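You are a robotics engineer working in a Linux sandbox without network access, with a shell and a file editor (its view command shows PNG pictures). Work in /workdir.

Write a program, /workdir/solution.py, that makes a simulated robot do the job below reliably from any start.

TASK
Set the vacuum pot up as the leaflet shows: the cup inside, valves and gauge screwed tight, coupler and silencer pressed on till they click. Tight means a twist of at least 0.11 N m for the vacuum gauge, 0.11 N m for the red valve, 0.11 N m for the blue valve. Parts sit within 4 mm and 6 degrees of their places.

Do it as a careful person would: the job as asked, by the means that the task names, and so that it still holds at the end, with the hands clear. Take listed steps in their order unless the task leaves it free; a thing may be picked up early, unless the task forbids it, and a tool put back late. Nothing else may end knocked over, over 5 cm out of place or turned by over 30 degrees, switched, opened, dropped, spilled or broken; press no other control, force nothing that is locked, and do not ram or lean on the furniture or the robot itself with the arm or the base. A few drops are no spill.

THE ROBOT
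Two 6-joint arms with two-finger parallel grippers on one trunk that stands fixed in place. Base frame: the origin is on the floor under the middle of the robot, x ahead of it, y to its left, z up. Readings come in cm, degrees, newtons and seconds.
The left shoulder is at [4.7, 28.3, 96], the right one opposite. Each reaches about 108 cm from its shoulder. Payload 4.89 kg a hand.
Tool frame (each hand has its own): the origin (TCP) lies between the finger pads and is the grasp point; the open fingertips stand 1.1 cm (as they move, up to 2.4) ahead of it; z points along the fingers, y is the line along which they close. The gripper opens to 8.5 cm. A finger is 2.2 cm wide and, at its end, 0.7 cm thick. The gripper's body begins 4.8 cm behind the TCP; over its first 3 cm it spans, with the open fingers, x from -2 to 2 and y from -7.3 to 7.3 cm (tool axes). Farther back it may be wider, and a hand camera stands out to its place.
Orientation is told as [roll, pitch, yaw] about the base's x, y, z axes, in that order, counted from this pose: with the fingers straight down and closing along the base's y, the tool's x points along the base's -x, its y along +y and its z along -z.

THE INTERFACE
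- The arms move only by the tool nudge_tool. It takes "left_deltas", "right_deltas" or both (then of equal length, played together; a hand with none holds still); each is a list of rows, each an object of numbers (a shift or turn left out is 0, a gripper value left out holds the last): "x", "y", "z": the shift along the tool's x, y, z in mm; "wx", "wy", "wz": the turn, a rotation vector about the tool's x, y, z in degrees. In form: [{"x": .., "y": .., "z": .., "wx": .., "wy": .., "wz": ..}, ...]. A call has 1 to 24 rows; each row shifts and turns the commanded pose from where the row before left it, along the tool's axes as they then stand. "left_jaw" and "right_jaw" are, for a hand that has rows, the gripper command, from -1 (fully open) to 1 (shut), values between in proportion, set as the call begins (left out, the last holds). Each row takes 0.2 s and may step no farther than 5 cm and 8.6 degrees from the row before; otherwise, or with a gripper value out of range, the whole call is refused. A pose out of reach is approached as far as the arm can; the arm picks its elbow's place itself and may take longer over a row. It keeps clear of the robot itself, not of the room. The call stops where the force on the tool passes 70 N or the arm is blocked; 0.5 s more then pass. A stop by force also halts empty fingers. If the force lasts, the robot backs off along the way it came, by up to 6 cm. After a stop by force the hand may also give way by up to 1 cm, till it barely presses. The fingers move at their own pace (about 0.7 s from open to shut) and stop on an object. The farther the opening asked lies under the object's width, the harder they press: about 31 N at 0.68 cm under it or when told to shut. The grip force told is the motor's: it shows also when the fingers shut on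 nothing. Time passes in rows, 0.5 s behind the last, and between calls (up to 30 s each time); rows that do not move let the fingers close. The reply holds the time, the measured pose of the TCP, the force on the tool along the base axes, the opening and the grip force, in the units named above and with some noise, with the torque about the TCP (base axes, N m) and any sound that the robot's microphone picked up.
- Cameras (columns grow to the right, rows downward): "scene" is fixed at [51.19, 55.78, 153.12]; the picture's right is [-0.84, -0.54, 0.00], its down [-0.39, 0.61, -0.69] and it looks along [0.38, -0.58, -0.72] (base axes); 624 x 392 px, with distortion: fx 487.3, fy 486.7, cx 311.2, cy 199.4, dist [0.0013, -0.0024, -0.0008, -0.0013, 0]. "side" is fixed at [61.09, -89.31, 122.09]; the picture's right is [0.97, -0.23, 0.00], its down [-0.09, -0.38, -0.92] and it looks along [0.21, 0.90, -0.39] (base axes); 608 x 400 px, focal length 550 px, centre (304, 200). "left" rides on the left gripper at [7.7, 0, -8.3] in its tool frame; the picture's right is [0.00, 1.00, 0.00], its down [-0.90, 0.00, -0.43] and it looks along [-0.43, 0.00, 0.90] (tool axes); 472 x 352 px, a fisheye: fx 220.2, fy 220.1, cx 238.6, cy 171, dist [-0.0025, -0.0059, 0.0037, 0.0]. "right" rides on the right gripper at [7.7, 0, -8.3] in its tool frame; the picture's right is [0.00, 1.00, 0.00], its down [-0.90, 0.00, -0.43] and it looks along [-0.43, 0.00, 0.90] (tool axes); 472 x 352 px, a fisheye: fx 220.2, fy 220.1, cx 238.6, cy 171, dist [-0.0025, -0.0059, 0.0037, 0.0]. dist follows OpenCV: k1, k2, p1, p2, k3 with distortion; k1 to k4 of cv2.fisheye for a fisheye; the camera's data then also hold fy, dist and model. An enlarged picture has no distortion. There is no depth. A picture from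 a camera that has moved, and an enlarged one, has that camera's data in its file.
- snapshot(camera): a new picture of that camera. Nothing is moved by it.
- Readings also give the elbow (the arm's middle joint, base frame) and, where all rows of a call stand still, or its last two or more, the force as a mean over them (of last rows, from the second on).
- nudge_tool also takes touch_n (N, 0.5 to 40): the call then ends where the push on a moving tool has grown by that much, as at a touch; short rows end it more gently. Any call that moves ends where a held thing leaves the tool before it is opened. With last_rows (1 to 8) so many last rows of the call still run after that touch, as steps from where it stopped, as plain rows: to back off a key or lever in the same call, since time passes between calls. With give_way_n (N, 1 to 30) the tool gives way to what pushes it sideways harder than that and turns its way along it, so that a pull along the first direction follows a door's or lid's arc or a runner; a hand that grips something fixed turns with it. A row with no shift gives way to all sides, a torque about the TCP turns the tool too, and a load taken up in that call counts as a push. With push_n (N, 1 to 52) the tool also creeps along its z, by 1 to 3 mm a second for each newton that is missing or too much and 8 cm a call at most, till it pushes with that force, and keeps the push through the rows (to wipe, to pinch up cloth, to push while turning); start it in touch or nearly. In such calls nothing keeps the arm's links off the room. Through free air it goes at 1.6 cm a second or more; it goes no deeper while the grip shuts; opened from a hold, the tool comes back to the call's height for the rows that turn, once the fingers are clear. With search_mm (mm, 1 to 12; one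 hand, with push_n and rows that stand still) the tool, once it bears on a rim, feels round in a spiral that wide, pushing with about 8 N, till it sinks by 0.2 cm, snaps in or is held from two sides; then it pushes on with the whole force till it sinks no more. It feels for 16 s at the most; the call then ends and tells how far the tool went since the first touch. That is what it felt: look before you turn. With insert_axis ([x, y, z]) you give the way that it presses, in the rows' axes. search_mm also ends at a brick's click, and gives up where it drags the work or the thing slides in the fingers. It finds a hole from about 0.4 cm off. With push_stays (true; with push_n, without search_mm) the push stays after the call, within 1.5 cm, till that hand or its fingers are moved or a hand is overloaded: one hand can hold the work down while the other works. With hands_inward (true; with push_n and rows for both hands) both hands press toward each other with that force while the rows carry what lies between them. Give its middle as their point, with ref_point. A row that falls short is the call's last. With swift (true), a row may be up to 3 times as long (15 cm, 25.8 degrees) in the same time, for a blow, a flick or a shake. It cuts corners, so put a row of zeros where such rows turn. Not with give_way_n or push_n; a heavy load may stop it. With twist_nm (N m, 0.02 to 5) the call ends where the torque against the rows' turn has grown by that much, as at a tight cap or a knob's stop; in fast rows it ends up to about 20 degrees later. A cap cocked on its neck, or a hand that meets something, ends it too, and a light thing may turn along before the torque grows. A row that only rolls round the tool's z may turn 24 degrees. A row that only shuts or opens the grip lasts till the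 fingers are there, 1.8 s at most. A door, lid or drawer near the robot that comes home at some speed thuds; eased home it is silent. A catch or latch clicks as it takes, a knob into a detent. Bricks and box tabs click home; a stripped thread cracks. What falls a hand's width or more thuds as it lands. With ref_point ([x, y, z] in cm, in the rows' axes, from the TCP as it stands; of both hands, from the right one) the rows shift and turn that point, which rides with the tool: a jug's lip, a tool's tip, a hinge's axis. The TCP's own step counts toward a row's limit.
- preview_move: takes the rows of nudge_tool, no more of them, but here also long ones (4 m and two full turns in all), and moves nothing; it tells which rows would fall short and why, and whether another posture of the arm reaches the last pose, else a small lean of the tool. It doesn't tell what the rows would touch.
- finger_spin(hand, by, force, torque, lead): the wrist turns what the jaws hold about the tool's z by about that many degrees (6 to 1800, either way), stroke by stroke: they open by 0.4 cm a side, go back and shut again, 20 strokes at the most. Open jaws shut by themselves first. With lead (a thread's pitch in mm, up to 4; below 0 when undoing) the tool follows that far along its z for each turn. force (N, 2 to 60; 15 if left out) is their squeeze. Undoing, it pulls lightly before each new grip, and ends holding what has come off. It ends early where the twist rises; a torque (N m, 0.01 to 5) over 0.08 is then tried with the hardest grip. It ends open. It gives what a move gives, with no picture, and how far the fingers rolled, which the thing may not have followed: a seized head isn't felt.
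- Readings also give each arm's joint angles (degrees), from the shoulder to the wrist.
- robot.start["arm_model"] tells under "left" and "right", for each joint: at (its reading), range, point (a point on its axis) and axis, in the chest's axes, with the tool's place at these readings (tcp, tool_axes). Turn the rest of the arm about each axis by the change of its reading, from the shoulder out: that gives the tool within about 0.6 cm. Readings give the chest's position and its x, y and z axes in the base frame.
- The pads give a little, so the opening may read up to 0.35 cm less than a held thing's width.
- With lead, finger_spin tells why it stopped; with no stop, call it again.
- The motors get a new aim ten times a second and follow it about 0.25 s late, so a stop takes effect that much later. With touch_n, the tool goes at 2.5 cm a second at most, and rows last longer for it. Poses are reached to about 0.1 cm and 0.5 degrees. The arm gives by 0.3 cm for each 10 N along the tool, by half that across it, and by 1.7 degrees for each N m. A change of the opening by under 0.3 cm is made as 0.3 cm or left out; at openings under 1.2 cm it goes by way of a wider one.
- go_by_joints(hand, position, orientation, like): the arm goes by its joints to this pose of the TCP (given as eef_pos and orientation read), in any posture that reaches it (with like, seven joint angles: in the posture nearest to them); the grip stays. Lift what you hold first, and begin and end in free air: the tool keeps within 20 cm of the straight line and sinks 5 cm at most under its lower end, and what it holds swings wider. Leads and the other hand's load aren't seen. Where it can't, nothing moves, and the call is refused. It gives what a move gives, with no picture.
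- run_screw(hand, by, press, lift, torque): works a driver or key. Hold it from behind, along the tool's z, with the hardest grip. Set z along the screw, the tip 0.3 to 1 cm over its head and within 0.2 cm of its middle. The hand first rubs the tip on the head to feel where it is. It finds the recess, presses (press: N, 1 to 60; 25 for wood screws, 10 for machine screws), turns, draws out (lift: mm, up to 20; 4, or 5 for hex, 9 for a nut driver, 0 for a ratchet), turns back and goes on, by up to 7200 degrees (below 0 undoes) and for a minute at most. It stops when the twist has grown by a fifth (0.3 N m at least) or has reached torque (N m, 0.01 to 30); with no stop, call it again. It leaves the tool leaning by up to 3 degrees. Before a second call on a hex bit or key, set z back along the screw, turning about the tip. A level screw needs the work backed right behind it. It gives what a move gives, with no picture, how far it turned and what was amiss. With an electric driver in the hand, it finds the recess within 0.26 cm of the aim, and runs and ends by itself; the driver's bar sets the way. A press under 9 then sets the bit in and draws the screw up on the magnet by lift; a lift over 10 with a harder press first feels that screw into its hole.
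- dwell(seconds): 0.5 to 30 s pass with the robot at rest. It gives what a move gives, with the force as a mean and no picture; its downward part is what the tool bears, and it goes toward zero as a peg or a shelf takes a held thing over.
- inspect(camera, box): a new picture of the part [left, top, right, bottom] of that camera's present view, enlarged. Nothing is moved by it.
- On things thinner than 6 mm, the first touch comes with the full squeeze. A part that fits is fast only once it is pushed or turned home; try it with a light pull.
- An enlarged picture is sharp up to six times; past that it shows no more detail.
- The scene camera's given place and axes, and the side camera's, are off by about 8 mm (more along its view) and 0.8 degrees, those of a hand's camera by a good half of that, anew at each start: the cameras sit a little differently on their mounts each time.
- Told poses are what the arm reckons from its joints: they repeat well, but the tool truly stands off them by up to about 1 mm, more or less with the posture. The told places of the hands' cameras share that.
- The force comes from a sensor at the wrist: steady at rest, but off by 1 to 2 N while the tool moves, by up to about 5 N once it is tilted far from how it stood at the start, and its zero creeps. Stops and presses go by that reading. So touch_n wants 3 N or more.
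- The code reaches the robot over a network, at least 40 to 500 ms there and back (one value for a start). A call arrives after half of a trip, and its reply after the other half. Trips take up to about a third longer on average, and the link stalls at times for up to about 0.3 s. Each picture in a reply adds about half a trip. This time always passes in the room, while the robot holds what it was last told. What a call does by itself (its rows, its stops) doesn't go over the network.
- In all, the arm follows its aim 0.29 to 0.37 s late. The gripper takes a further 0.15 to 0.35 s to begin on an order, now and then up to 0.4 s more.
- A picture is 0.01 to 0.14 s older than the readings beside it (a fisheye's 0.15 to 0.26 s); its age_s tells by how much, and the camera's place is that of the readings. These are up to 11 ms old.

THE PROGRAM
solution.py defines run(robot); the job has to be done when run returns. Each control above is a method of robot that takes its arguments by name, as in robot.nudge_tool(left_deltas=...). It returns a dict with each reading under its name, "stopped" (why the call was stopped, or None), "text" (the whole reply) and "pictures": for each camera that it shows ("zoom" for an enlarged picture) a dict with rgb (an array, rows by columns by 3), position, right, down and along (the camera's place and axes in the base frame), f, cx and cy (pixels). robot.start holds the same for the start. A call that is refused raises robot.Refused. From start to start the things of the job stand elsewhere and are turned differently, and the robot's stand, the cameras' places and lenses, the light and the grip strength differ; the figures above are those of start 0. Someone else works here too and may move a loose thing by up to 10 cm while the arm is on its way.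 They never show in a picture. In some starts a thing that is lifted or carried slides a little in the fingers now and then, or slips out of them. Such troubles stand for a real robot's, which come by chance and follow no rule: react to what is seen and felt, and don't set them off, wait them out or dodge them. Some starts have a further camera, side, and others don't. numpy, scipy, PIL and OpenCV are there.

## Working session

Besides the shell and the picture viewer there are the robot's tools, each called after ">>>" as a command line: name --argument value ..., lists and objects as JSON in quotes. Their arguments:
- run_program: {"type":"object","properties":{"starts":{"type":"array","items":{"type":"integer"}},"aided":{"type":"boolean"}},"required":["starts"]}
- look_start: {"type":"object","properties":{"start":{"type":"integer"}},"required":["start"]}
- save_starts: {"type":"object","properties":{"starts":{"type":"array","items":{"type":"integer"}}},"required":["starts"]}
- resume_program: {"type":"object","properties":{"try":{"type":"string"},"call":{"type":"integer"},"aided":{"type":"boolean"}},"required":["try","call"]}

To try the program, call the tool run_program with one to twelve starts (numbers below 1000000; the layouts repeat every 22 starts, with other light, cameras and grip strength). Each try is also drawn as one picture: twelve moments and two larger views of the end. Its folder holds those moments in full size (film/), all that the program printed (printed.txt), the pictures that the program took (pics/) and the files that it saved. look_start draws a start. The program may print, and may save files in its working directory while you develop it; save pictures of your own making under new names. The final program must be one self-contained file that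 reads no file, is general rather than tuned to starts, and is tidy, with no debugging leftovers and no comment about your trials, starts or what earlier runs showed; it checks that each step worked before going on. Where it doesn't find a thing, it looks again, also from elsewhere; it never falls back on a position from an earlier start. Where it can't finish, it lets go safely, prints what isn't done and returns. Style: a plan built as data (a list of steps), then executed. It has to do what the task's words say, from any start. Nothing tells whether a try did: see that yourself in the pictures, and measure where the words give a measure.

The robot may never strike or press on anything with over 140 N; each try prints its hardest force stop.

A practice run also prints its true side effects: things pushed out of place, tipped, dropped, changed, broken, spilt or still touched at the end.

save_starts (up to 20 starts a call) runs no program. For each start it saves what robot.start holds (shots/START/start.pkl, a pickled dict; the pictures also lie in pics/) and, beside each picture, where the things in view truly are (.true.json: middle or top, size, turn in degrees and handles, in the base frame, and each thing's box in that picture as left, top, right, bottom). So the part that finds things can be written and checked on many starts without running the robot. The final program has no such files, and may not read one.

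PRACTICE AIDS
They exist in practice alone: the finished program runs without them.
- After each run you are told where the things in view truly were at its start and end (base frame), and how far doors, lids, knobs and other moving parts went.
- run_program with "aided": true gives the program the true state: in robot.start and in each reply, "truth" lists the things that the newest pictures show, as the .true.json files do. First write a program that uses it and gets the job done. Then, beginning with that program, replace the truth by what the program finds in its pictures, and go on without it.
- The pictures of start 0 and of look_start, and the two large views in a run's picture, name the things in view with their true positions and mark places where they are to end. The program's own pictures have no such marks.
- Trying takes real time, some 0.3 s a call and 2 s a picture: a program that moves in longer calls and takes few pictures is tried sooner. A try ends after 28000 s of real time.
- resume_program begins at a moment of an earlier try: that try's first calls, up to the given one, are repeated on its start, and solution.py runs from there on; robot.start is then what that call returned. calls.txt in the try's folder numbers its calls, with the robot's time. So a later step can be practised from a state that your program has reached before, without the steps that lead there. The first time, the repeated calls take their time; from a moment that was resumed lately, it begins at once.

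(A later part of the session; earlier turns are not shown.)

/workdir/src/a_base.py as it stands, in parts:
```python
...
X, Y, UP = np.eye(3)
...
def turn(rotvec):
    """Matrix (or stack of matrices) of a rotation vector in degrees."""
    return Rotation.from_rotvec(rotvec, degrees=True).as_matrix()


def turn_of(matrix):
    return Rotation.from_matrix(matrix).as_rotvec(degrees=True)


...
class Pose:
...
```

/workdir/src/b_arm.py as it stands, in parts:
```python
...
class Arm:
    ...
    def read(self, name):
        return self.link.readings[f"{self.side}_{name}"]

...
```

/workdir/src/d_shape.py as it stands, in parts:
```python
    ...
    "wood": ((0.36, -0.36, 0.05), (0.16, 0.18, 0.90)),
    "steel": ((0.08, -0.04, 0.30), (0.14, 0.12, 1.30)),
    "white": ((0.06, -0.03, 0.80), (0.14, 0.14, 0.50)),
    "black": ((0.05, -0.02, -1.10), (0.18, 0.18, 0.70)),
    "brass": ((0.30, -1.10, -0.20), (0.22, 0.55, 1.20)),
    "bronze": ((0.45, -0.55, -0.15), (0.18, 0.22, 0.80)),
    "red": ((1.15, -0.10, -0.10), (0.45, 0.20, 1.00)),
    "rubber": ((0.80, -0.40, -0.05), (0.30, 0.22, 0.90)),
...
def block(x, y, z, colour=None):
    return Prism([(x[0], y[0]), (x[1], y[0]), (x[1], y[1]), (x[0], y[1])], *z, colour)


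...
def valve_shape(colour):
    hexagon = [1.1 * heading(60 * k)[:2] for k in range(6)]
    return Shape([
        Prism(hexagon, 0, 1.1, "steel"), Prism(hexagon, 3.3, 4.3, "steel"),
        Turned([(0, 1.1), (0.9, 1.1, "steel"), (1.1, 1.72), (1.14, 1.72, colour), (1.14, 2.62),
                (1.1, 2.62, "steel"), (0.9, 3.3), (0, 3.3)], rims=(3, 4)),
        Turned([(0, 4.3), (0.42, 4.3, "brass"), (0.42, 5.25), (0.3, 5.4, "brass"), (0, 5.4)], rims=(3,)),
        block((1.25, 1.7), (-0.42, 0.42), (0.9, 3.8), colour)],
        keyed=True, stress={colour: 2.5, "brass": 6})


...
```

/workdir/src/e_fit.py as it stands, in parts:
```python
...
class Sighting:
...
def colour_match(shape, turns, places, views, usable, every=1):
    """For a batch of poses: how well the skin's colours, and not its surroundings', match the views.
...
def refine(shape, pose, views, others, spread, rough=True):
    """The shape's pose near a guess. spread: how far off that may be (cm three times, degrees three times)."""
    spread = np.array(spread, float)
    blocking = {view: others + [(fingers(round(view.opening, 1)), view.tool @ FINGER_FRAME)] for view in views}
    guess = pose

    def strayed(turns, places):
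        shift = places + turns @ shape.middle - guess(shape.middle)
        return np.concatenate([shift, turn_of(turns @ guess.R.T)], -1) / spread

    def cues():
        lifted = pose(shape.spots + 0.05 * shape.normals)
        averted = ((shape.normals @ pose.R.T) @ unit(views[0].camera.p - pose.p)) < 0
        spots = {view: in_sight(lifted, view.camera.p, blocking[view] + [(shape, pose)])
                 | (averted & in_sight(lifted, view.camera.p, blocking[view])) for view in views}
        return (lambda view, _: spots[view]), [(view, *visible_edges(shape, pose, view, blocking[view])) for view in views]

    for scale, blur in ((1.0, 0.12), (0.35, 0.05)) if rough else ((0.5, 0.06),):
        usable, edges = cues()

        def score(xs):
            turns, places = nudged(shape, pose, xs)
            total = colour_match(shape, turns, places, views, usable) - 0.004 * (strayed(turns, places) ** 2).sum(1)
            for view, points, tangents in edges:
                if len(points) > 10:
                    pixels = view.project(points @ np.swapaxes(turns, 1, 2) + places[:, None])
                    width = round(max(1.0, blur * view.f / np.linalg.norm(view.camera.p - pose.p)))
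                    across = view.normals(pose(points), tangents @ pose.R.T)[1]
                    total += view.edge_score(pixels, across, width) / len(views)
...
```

View /tmp/a.png

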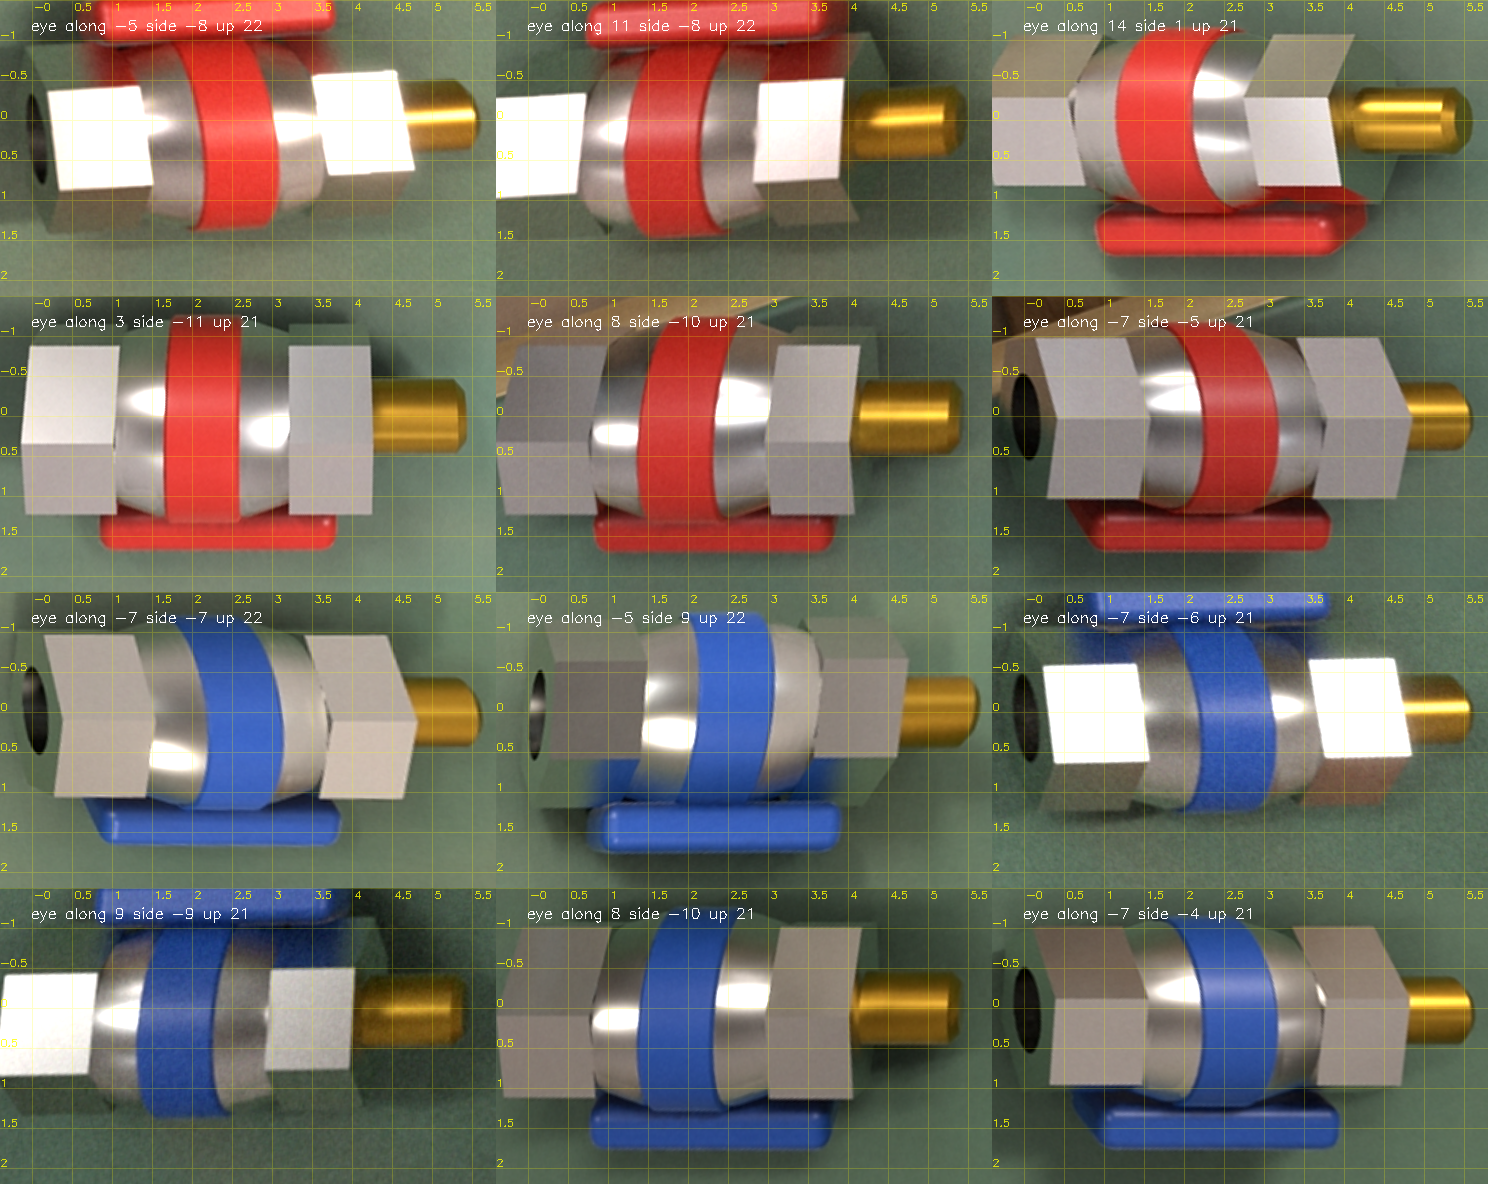

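```bash
cd /workdir; python3 - <<'E'
s=open('src/d_shape.py').read()
s=s.replace("block((1.25, 1.7), (-0.42, 0.42), (0.9, 3.8), colour)","block((1.2, 1.68), (-0.52, 0.52), (0.86, 3.74), colour)")
s=s.replace('"bronze": ((0.45, -0.55, -0.15), (0.18, 0.22, 0.80))','"bronze": ((0.42, -0.68, -0.35), (0.16, 0.22, 0.80))')
s=s.replace('"brass": ((0.30, -1.10, -0.20), (0.22, 0.55, 1.20))','"brass": ((0.28, -1.12, -0.30), (0.20, 0.42, 1.20))')
s=s.replace('"steel": ((0.08, -0.04, 0.30), (0.14, 0.12, 1.30))','"steel": ((0.06, -0.06, 0.10), (0.12, 0.12, 1.30))')
s=s.replace('"red": ((1.15, -0.10, -0.10), (0.45, 0.20, 1.00))','"red": ((1.15, -0.13, -0.20), (0.45, 0.20, 1.00))')
open('src/d_shape.py','w').write(s)
s=open('src/e_fit.py').read()
s=s.replace('''    guess = pose

    def strayed(turns, places):
        shift = places + turns @ shape.middle - guess(shape.middle)
        return np.concatenate([shift, turn_of(turns @ guess.R.T)], -1) / spread
''','''    guess = pose

    def strayed(turns, places):
        shift = places + turns @ shape.middle - guess(shape.middle)
        return np.concatenate([shift, np.degrees(np.cross(guess.axis, turns[..., 2]))], -1) / spread
''')
s=s.replace('''        usable, edges = cues()

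        def score''','''        if shape.keyed and blur < 0.1:
            turns = pose.R @ turn(np.arange(0, 360, 10)[:, None] * UP)
            scores = colour_match(shape, turns, pose.p + 0 * turns[:, 0], views, lambda *_: True)
            pose = Pose(pose.p, turns[(scores + 0.02 * turns[..., 0] @ pose.R[:, 0]).argmax()])
        usable, edges = cues()

        def score''')
open('src/e_fit.py','w').write(s)
E
cd dev; for n in "red valve" "blue valve" coupler gauge; do python3 t1.py "$n"; done
```

```text
0 err [0.06 0.04 0.12] tilt 99.3 100 col 0.65 out 0.52 1.0s
1 err [-0.11  0.01  0.29] tilt 89.8 90 col 0.55 out 0.55 1.0s
2 err [-0.05  0.01  0.37] tilt 89.1 90 col 0.53 out 0.26 1.0s
3 err [ 0.1  -0.11  0.07] tilt 89.7 90 col 0.61 out 0.47 1.0s
4 err [0.03 0.05 0.2 ] tilt 89.3 90 col 0.65 out 0.39 1.0s
5 err [-0.05 -0.03 -0.01] tilt 72.5 76 col 0.60 out 0.39 0.6s
6 err [0.09 0.01 0.15] tilt 87.5 90 col 0.66 out 0.38 0.6s
7 err [-0.03  0.   -0.01] tilt 90.2 90 col 0.65 out 0.68 0.6s
8 err [ 0.02  0.02 -0.08] tilt 90.6 90 col 0.65 out 0.55 0.6s
9 err [-0.02  0.01  0.03] tilt 92.3 90 col 0.63 out 0.42 0.6s
steel 733 [-0.15  0.02  0.05  0.09  0.29] [-0.28 -0.16 -0.07 -0.02  0.01] [-0.55 -0.21  0.1   0.28  0.94]
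brass 447 [0.   0.2  0.29 0.32 0.36] [-1.31 -1.14 -1.04 -0.87 -0.46] [-0.78 -0.56 -0.33 -0.09  0.43]
red 1006 [-0.04  0.82  1.11  1.2   1.31] [-0.26 -0.18 -0.13 -0.09 -0.04] [-0.76 -0.37 -0.2  -0.02  0.2 ]
0 err [ 0.07 -0.01  0.02] tilt 90.1 90 col 0.58 out 0.42 0.6s
1 err [ 0.16  0.09 -0.03] tilt 89.6 90 col 0.62 out 0.35 0.6s
2 err [ 0.13 -0.05  0.06] tilt 89.0 90 col 0.59 out 0.50 0.6s
3 err [-0.11  0.03  0.18] tilt 90.3 90 col 0.66 out 0.41 0.6s
4 err [ 0.2   0.01 -0.06] tilt 85.4 90 col 0.64 out 0.37 0.5s
5 err [-0.07  0.07 -0.06] tilt 89.2 90 col 0.64 out 0.53 0.6s
6 err [ 0.14 -0.03  0.14] tilt 88.5 90 col 0.65 out 0.45 0.6s
7 err [ 0.1  -0.11  0.19] tilt 89.3 90 col 0.65 out 0.39 0.6s
8 err [ 0.02 -0.1   0.13] tilt 90.0 90 col 0.57 out 0.41 0.6s
9 err [-0.06  0.04  0.1 ] tilt 107.7 107 col 0.61 out 0.45 0.6s
steel 786 [-0.19 -0.01  0.05  0.09  0.25] [-0.31 -0.16 -0.06 -0.02  0.12] [-0.63 -0.27  0.05  0.25  0.52]
brass 382 [0.   0.19 0.29 0.32 0.36] [-1.31 -1.14 -1.07 -0.85 -0.16] [-0.82 -0.56 -0.3  -0.13  0.22]
blue 992 [-0.53 -0.45 -0.39 -0.26  0.04] [-0.14  0.49  0.6   0.63  0.66] [-0.72 -0.39 -0.2  -0.05  0.1 ]
0 err [ 0.1  -0.06 -0.06] tilt 91.3 90 col 0.65 out 0.52 0.4s
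1 err [ 0.12 -0.08 -0.04] tilt 91.1 90 col 0.71 out 0.51 0.4s
2 err [0.12 0.   0.  ] tilt 83.9 85 col 0.69 out 0.41 0.4s
3 err [ 0.03 -0.04 -0.01] tilt 86.3 85 col 0.64 out 0.56 0.4s
4 err [ 0.1   0.04 -0.01] tilt 89.8 90 col 0.67 out 0.56 0.4s
5 err [ 0.06 -0.11  0.24] tilt 78.1 90 col 0.72 out 0.37 0.4s
6 err [ 0.03 -0.05 -0.02] tilt 91.3 90 col 0.74 out 0.48 0.4s
7 err [0.03 0.01 0.04] tilt 91.6 90 col 0.67 out 0.50 0.4s
8 err [0.03 0.19 0.27] tilt 65.4 90 col 0.72 out 0.31 0.4s
9 err [-0.18  0.11  0.1 ] tilt 87.2 90 col 0.64 out 0.51 0.4s
steel 2245 [-0.14  0.01  0.04  0.06  0.13] [-0.24 -0.14 -0.07 -0.04 -0.  ] [-0.49 -0.2   0.06  0.26  0.75]
0 err [0.06 0.09 0.15] tilt 1.9 0 col 0.74 out 0.56 0.5s
1 err [0.09 0.15 0.02] tilt 68.8 68 col 0.52 out 0.56 0.5s
2 err [0.17 0.04 0.12] tilt 1.3 0 col 0.76 out 0.54 0.5s
3 err [ 0.12  0.02 -0.09] tilt 3.9 0 col 0.77 out 0.47 0.5s
4 err [ 0.01 -0.13  0.24] tilt 1.9 0 col 0.77 out 0.53 0.5s
5 err [0.01 0.05 0.12] tilt 1.2 0 col 0.75 out 0.55 0.5s
6 err [ 0.11 -0.19  0.23] tilt 2.2 0 col 0.77 out 0.54 0.5s
7 err [ 0.08 -0.04  0.26] tilt 1.1 0 col 0.77 out 0.54 0.5s
8 err [ 0.05 -0.01  0.12] tilt 1.3 0 col 0.75 out 0.52 0.5s
9 err [-0.03  0.09  0.24] tilt 1.7 0 col 0.75 out 0.63 0.5s
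white 1800 [0.01 0.03 0.04 0.05 0.1 ] [-0.07 -0.06 -0.04 -0.02  0.01] [-0.45  0.67  0.76  0.82  0.94]
black 372 [-0.13 -0.07 -0.01  0.03  0.19] [-0.25 -0.14 -0.1  -0.05  0.08] [-1.15 -1.03 -0.91 -0.72 -0.26]
brass 74 [0.04 0.22 0.27 0.29 0.31] [-1.25 -1.06 -0.99 -0.94 -0.13] [-0.8  -0.66 -0.35 -0.19  0.35]
```

```bash
cd /workdir/dev; for n in pot gasket lid cup board; do python3 t1.py "$n"; done; python3 -c "
import cv2,numpy as np
cv2.imwrite('/tmp/a.png',np.vstack([cv2.imread(f'/tmp/{n}.png')[:312] for n in ('coupler','gauge','pot','cup')]))"
```

```text
0 err [ 0.1  -0.03 -0.07] tilt 0.6 0 col 0.97 out 0.62 0.5s
1 err [ 0.36 -0.15 -0.15] tilt 2.8 0 col 0.77 out 0.54 0.5s
2 err [ 0.41 -0.2  -0.32] tilt 3.6 0 col 0.89 out 0.81 0.5s
3 err [ 0.41  0.01 -0.35] tilt 3.3 0 col 0.99 out 0.84 0.5s
4 err [0.02 0.06 0.06] tilt 0.6 0 col 0.89 out 0.71 0.4s
5 err [ 0.6  -0.02 -0.5 ] tilt 2.3 0 col 0.99 out 0.59 0.5s
6 err [ 0.35 -0.16 -0.24] tilt 3.2 0 col 0.99 out 0.84 0.5s
7 err [-0.1  -0.09  0.1 ] tilt 0.2 0 col 0.83 out 0.64 0.5s
8 err [ 0.11 -0.02 -0.14] tilt 0.9 0 col 0.98 out 0.60 0.5s
9 err [ 0.28 -0.07 -0.63] tilt 3.2 0 col 0.78 out 0.73 0.5s
steel 4920 [0.02 0.04 0.05 0.06 0.08] [-0.08 -0.05 -0.03  0.    0.04] [-0.46  0.15  0.22  0.31  0.45]
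0 err [-0.03  0.08  0.08] tilt 0.8 0 col 0.68 out 0.90 0.5s
1 err [-0.08 -0.03 -0.17] tilt 0.8 0 col 0.65 out 0.93 0.5s
2 err [0.06 0.03 0.39] tilt 0.7 0 col 0.75 out 0.94 0.5s
3 err [-0.05 -0.13  0.19] tilt 0.8 0 col 0.79 out 0.89 0.5s
4 err [-0.21 -0.05  0.27] tilt 0.3 0 col 0.73 out 0.91 0.5s
5 err [-0.14  0.05  0.07] tilt 0.9 0 col 0.61 out 0.91 0.5s
6 err [ 0.18 -0.04  0.31] tilt 0.3 0 col 0.77 out 0.96 0.5s
7 err [ 0.09 -0.05 -0.1 ] tilt 1.7 0 col 0.69 out 0.88 0.5s
8 err [-0.07 -0.04  0.18] tilt 0.2 0 col 0.55 out 0.92 0.5s
9 err [-0.29  0.04  0.16] tilt 0.3 0 col 0.76 out 0.94 0.5s
rubber 2994 [0.5  0.76 0.81 0.84 0.88] [-0.55 -0.48 -0.44 -0.4  -0.3 ] [-0.69 -0.38 -0.2  -0.09  0.09]
0 err [ 0.03 -0.04 -0.06] tilt 0.3 0 col 0.63 out 0.90 0.5s
1 err [0.13 0.02 0.14] tilt 0.3 0 col 0.67 out 0.85 0.7s
2 err [ 0.09 -0.02 -0.05] tilt 0.4 0 col 0.62 out 0.90 0.5s
3 err [ 0.08 -0.03 -0.29] tilt 0.4 0 col 0.63 out 0.92 0.6s
4 err [ 0.27  0.09 -0.28] tilt 0.9 0 col 0.61 out 0.91 0.5s
5 err [ 0.04 -0.1   0.02] tilt 0.2 0 col 0.59 out 0.86 0.6s
6 err [ 0.21 -0.13 -0.22] tilt 0.5 0 col 0.59 out 0.83 0.6s
7 err [ 0.   -0.02  0.  ] tilt 0.4 0 col 0.65 out 0.89 0.6s
8 err [ 0.02  0.   -0.03] tilt 0.1 0 col 0.63 out 0.88 0.6s
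9 err [-0.03 -0.01 -0.03] tilt 0.2 0 col 0.66 out 0.90 0.6s
black 1033 [-0.1  -0.02  0.02  0.04  0.17] [-0.27 -0.07 -0.03  0.    0.04] [-1.25 -0.9  -0.76 -0.63 -0.37]
brass 1517 [0.18 0.27 0.3  0.34 0.5 ] [-1.31 -1.09 -0.96 -0.79 -0.29] [-0.58 -0.4  -0.24 -0.11  0.19]
red 1090 [0.59 0.88 1.05 1.15 1.22] [-0.63 -0.21 -0.14 -0.1  -0.06] [-0.44 -0.33 -0.24 -0.15 -0.05]
blue 1219 [-0.45 -0.4  -0.34 -0.24  0.08] [0.11 0.45 0.56 0.6  0.65] [-0.4  -0.3  -0.22 -0.14 -0.03]
0 err [ 0.08  0.02 -0.05] tilt 0.2 0 col 0.93 out 0.92 0.4s
1 err [ 0.28 -0.02 -0.04] tilt 5.8 0 col 0.93 out 0.89 0.4s
2 err [0.26 0.03 0.13] tilt 0.4 0 col 0.92 out 0.82 0.4s
3 err [ 0.04  0.02 -0.16] tilt 0.3 0 col 0.89 out 0.92 0.4s
4 err [-0.01 -0.05  0.11] tilt 0.2 0 col 0.95 out 0.91 0.4s
5 err [-0.    0.03  0.27] tilt 0.4 0 col 0.93 out 0.83 0.4s
6 err [ 0.14 -0.01  0.02] tilt 0.1 0 col 0.77 out 0.89 0.4s
7 err [-0.01 -0.02  0.11] tilt 0.2 0 col 0.96 out 0.91 0.4s
8 err [ 0.1  -0.03 -0.02] tilt 0.4 0 col 0.84 out 0.87 0.4s
9 err [-0.18  0.02  0.12] tilt 0.5 0 col 0.93 out 0.91 0.4s
pink 5930 [0.47 0.62 0.64 0.65 0.67] [0.07 0.14 0.16 0.19 0.23] [0.01 0.19 0.3  0.37 0.49]
0 err [ 0.05  0.02 -0.11] tilt 0.7 0 col 0.85 out 0.89 0.4s
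1 err [ 0.17 -0.08 -0.05] tilt 0.6 0 col 0.82 out 0.97 0.4s
2 err [ 0.07 -0.03 -0.06] tilt 2.2 0 col 0.92 out 0.99 0.4s
3 err [ 0.02  0.   -0.27] tilt 0.5 0 col 0.80 out 0.95 0.4s
4 err [ 0.14  0.07 -0.17] tilt 0.6 0 col 0.87 out 0.85 0.4s
5 err [ 0.04 -0.09 -0.15] tilt 5.1 0 col 0.83 out 0.82 0.5s
6 err [ 0.14  0.03 -0.45] tilt 0.2 0 col 0.82 out 0.89 0.4s
7 err [ 0.07 -0.15 -0.11] tilt 1.2 0 col 0.89 out 0.95 0.4s
8 err [ 0.03 -0.   -0.22] tilt 6.0 0 col 0.76 out 0.95 0.4s
9 err [-0.11 -0.   -0.3 ] tilt 0.4 0 col 0.80 out 0.71 0.4s
wood 2243 [0.07 0.28 0.3  0.32 0.35] [-0.43 -0.39 -0.36 -0.33 -0.07] [-0.39 -0.16 -0.05  0.08  0.26]
```

View /tmp/a.png

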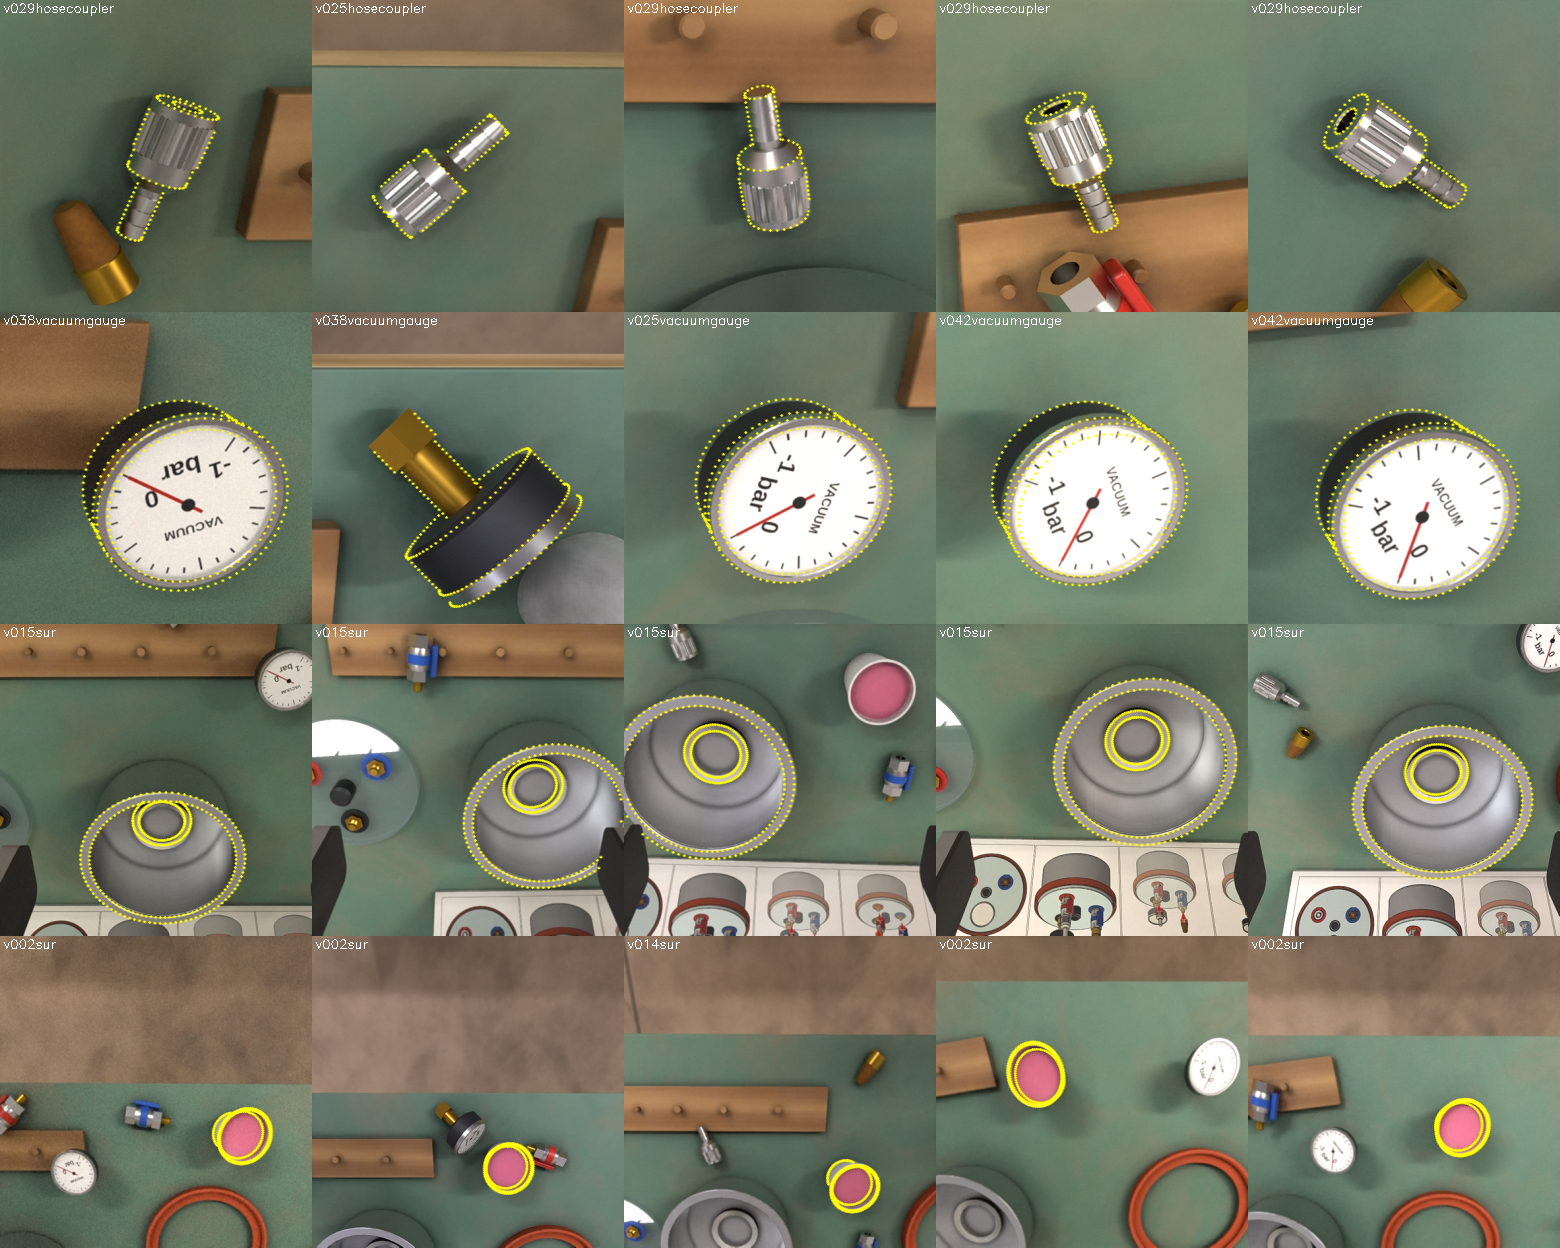

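```bash
cd /workdir && ls -la . src dev && cat src/a_base.py src/b_arm.py
```

```text
.:
total 56
drwxr-xr-x  8 agent agent  4096 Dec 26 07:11 .
drwxr-xr-x 22 root  root   4096 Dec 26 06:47 ..
drwxr-xr-x  2 agent agent  4096 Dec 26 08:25 dev
drwxr-xr-x  2 agent agent  4096 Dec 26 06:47 pics
drwxr-xr-x 28 agent agent  4096 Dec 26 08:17 runs
drwxr-xr-x 22 agent agent  4096 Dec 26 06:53 shots
-rw-r--r--  1 agent agent 20974 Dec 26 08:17 solution.py
drwxr-xr-x  2 agent agent  4096 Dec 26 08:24 src
drwxr-xr-x  3 agent agent  4096 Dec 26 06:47 start0

dev:
total 120
drwxr-xr-x 2 agent agent 4096 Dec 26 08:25 .
drwxr-xr-x 8 agent agent 4096 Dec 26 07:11 ..
-rwxr-xr-x 1 agent agent   76 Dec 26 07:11 b.sh
-rw-r--r-- 1 agent agent 1817 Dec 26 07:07 cal1.py
-rw-r--r-- 1 agent agent 1341 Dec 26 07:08 cal2.py
-rw-r--r-- 1 agent agent 1502 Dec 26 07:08 dim1.py
-rw-r--r-- 1 agent agent 2253 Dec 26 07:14 dim2.py
-rw-r--r-- 1 agent agent 1634 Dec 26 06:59 e1.py
-rw-r--r-- 1 agent agent 1497 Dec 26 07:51 e10.py
-rw-r--r-- 1 agent agent 1778 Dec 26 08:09 e11.py
-rw-r--r-- 1 agent agent  872 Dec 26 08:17 e12.py
-rw-r--r-- 1 agent agent 2088 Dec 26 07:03 e2.py
-rw-r--r-- 1 agent agent 1124 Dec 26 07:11 e3.py
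-rw-r--r-- 1 agent agent 1087 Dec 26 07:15 e4.py
-rw-r--r-- 1 agent agent 2741 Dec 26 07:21 e5.py
-rw-r--r-- 1 agent agent  144 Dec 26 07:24 e6.py
-rw-r--r-- 1 agent agent 1319 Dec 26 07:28 e7.py
-rw-r--r-- 1 agent agent  408 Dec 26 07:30 e8.py
-rw-r--r-- 1 agent agent  299 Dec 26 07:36 e9.py
-rw-r--r-- 1 agent agent  704 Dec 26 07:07 f1.py
-rw-r--r-- 1 agent agent 4027 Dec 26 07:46 hooks.py
-rw-r--r-- 1 agent agent 1259 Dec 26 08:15 lay.py
-rw-r--r-- 1 agent agent 3898 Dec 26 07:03 lib0.py
-rw-r--r-- 1 agent agent  176 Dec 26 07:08 mountL0.npy
-rw-r--r-- 1 agent agent 3139 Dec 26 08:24 off.py
-rw-r--r-- 1 agent agent  786 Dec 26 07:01 sheet.py
-rw-r--r-- 1 agent agent 1672 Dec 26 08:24 t1.py
-rw-r--r-- 1 agent agent  962 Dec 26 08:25 t2.py
-rw-r--r-- 1 agent agent 4995 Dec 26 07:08 vis0.py

src:
total 56
drwxr-xr-x 2 agent agent  4096 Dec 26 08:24 .
drwxr-xr-x 8 agent agent  4096 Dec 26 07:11 ..
-rw-r--r-- 1 agent agent  2260 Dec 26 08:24 a_base.py
-rw-r--r-- 1 agent agent  5711 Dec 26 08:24 b_arm.py
-rw-r--r-- 1 agent agent  8357 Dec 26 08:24 c_view.py
-rw-r--r-- 1 agent agent 12416 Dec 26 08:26 d_shape.py
-rw-r--r-- 1 agent agent  5086 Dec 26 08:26 e_fit.py
import math
from dataclasses import dataclass, field
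from functools import lru_cache

import cv2
import numpy as np
from scipy.optimize import least_squares
from scipy.spatial.transform import Rotation

SIDES = ("left", "right")
X, Y, UP = np.eye(3)


class Trouble(Exception):
    """A step did not come out as it should."""


# ---------------------------------------------------------------- geometry

def unit(v):
    v = np.asarray(v, float)
    return v / (np.linalg.norm(v, axis=-1, keepdims=True) + 1e-12)


def flat(v):
    return np.asarray(v, float) * [1, 1, 0]


def span(a, b):
    """Level distance between two points."""
    return math.hypot(a[0] - b[0], a[1] - b[1])


def heading(degrees):
    return np.array([math.cos(math.radians(degrees)), math.sin(math.radians(degrees)), 0.0])


def bearing(v):
    return math.degrees(math.atan2(v[1], v[0]))


def between(a, b):
    """Angle between two directions, in degrees."""
    return math.degrees(math.acos(np.clip(unit(a) @ unit(b), -1, 1)))


def wrap(degrees):
    return (degrees + 180) % 360 - 180


def turn(rotvec):
    """Matrix (or stack of matrices) of a rotation vector in degrees."""
    return Rotation.from_rotvec(rotvec, degrees=True).as_matrix()


def turn_of(matrix):
    return Rotation.from_matrix(matrix).as_rotvec(degrees=True)


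def axes(z, x):
    """Axes with the given z, and with x as near to the given one as can be."""
    z = unit(z)
    y = unit(np.cross(z, x))
    return np.column_stack([np.cross(y, z), y, z])


@dataclass
class Pose:
    p: np.ndarray
    R: np.ndarray = field(default_factory=lambda: np.eye(3))

    def __post_init__(self):
        self.p = np.array(self.p, float)

    def __matmul__(self, other):
        return Pose(self.p + self.R @ other.p, self.R @ other.R)

    def __call__(self, points):
        return self.p + np.asarray(points, float) @ self.R.T

    def local(self, points):
        return (np.asarray(points, float) - self.p) @ self.R

    def inverse(self):
        return Pose(-self.R.T @ self.p, self.R.T)

    def shifted(self, by):
        return Pose(self.p + by, self.R)

    def at_height(self, z):
        return Pose([self.p[0], self.p[1], z], self.R)

    @property
    def axis(self):
        return self.R[:, 2]


# ---------------------------------------------------------------- arms

FULL_OPENING = 8.5
PAD_HALF, PAD_LENGTH = 1.1, 3.74
ROLL_LIMIT = 168.0
CAMERA = Pose([7.7, 0, -8.3], axes([-0.431, 0, 0.902], Y))
FINGERS_DOWN = np.diag([-1.0, 1.0, -1.0])


def tip_depth(opening):
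    """How far the fingertips stand ahead of the TCP; they swing on 5.75 cm links."""
    return math.sqrt(5.75 ** 2 - (opening / 2 - 0.57) ** 2) - 3.3


class Link:
    """The robot's controls, with the newest readings."""

    def __init__(self, robot):
        self.robot = robot
        self.readings = robot.start

    def call(self, control, **arguments):
        reply = getattr(self.robot, control)(**arguments)
        if "left_eef_pos" in reply:
            self.readings = reply
        return reply


class Arm:
    """One arm: its kinematics, its readings and its plain moves."""

    def __init__(self, link, side):
        self.link, self.side = link, side
        model = link.robot.start["arm_model"][side]
        base, shoulder, _, elbow, wrist1, wrist2, wrist3 = np.array(model["point"], float)
        across = unit(model["axis"][1])
        self.base = base + link.readings["chest position"]
        self.upper = np.linalg.norm(np.cross(elbow - shoulder, across))
        self.fore = np.linalg.norm(np.cross(wrist1 - elbow, across))
        self.offset = (wrist2 - base) @ across
        self.knuckle = abs((wrist3 - wrist2) @ unit(model["axis"][5]))
        self.hand = abs((model["tcp"] - wrist2) @ unit(model["axis"][6]))
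        self.aim = self.pose
        self.home = self.pose
        self.mount, self.cast = np.zeros(6), np.zeros(3)

    def read(self, name):
        return self.link.readings[f"{self.side}_{name}"]

    @property
    def pose(self):
        R = Rotation.from_euler("xyz", self.read("orientation"), degrees=True).as_matrix()
        return Pose(self.read("eef_pos"), R @ FINGERS_DOWN)

    @property
    def opening(self):
        return self.read("width")

    @property
    def force(self):
        return np.array(self.read("wrist_force"), float)

    def outward(self, point):
        return unit(flat(point - self.base))

    def wrist(self, p, z):
        """For a TCP and finger direction: the wrist's centre, the shoulder's axis, the knuckle's."""
        centre = p - self.hand * z
        lean = math.degrees(math.asin(np.clip(self.offset / span(centre, self.base), -1, 1)))
        across = heading(bearing(centre - self.base) - lean + 90)
        return centre, across, unit(np.cross(z, across))

    def roll(self, pose):
        knuckle = self.wrist(pose.p, pose.axis)[2]
        return math.degrees(math.atan2(knuckle @ pose.R[:, 1], -knuckle @ pose.R[:, 0]))

    def with_roll(self, p, z, roll):
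        return Pose(p, axes(z, -self.wrist(p, z)[2]) @ turn(UP * roll))

    def slack(self, pose):
        """How much reach is left at a pose (cm); negative where the arm can't take it."""
        centre, across, knuckle = self.wrist(pose.p, pose.axis)
        if abs(self.roll(pose)) > ROLL_LIMIT or abs(across @ pose.axis) > 0.9:
            return -99.0
        stretch = np.linalg.norm(np.cross(centre - self.knuckle * knuckle - self.base, across))
        return self.upper + self.fore - stretch

    def leg(self, a, b, step, swing):
        """Poses from a to b: straight for the TCP, and the way round that the wrist allows."""
        roll_a, roll_b = self.roll(a), self.roll(b)
        tip = unit(np.cross(a.axis, b.axis)) * between(a.axis, b.axis)

        def at(t):
            return self.with_roll(a.p + t * (b.p - a.p), turn(tip * t) @ a.axis,
                                  roll_a + t * (roll_b - roll_a))

        direct = turn_of(a.R.T @ b.R)
        if np.linalg.norm(direct) < 30 and abs(roll_b - roll_a) < 90:
            def at(t):
                return Pose(a.p + t * (b.p - a.p), a.R @ turn(direct * t))

        probe = [at(t) for t in np.linspace(0, 1, 5)]
        angle = 4 * max(np.linalg.norm(turn_of(m.R.T @ n.R)) for m, n in zip(probe, probe[1:]))
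        count = max(1, math.ceil(max(np.linalg.norm(b.p - a.p) / step, angle / swing)))
        return [at(t) for t in np.arange(1, count + 1) / count]

    def route(self, stops, start=None, step=4.5, swing=7.8):
        poses = [start or self.aim]
        for stop in stops:
            poses += self.leg(poses[-1], stop, step, swing)
        return poses[1:]

    def rows(self, poses):
        rows = []
        for a, b in zip([self.aim] + poses, poses):
            numbers = np.r_[10 * a.local(b.p), turn_of(a.R.T @ b.R)].round(4)
            rows.append(dict(zip(("x", "y", "z", "wx", "wy", "wz"), map(float, numbers))))
        return rows

    def play(self, poses, opening=None, **options):
        """Follows the poses, a row for each, until the end or a stop. Gives the last reply."""
        if opening is not None:
            options[f"{self.side}_jaw"] = float(np.clip(1 - 2 * opening / FULL_OPENING, -1, 1))
        for first in range(0, len(poses), 24):
            batch = poses[first:first + 24]
            reply = self.link.call("nudge_tool", **{f"{self.side}_deltas": self.rows(batch)}, **options)
            self.aim = batch[-1]
            if reply["stopped"] or "out of reach" in reply["text"] or "push_n" in options:
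                self.aim = self.pose
                break
        return reply

    def go(self, *stops, step=4.5, swing=7.8, rest=0, **options):
        poses = self.route(stops, step=step, swing=swing)
        reply = self.play(poses + poses[-1:] * rest, **options)
        if rest:
            self.aim = self.pose
        return reply

    def grip(self, opening):
        self.play([self.aim], opening=opening)
        return self.opening
```

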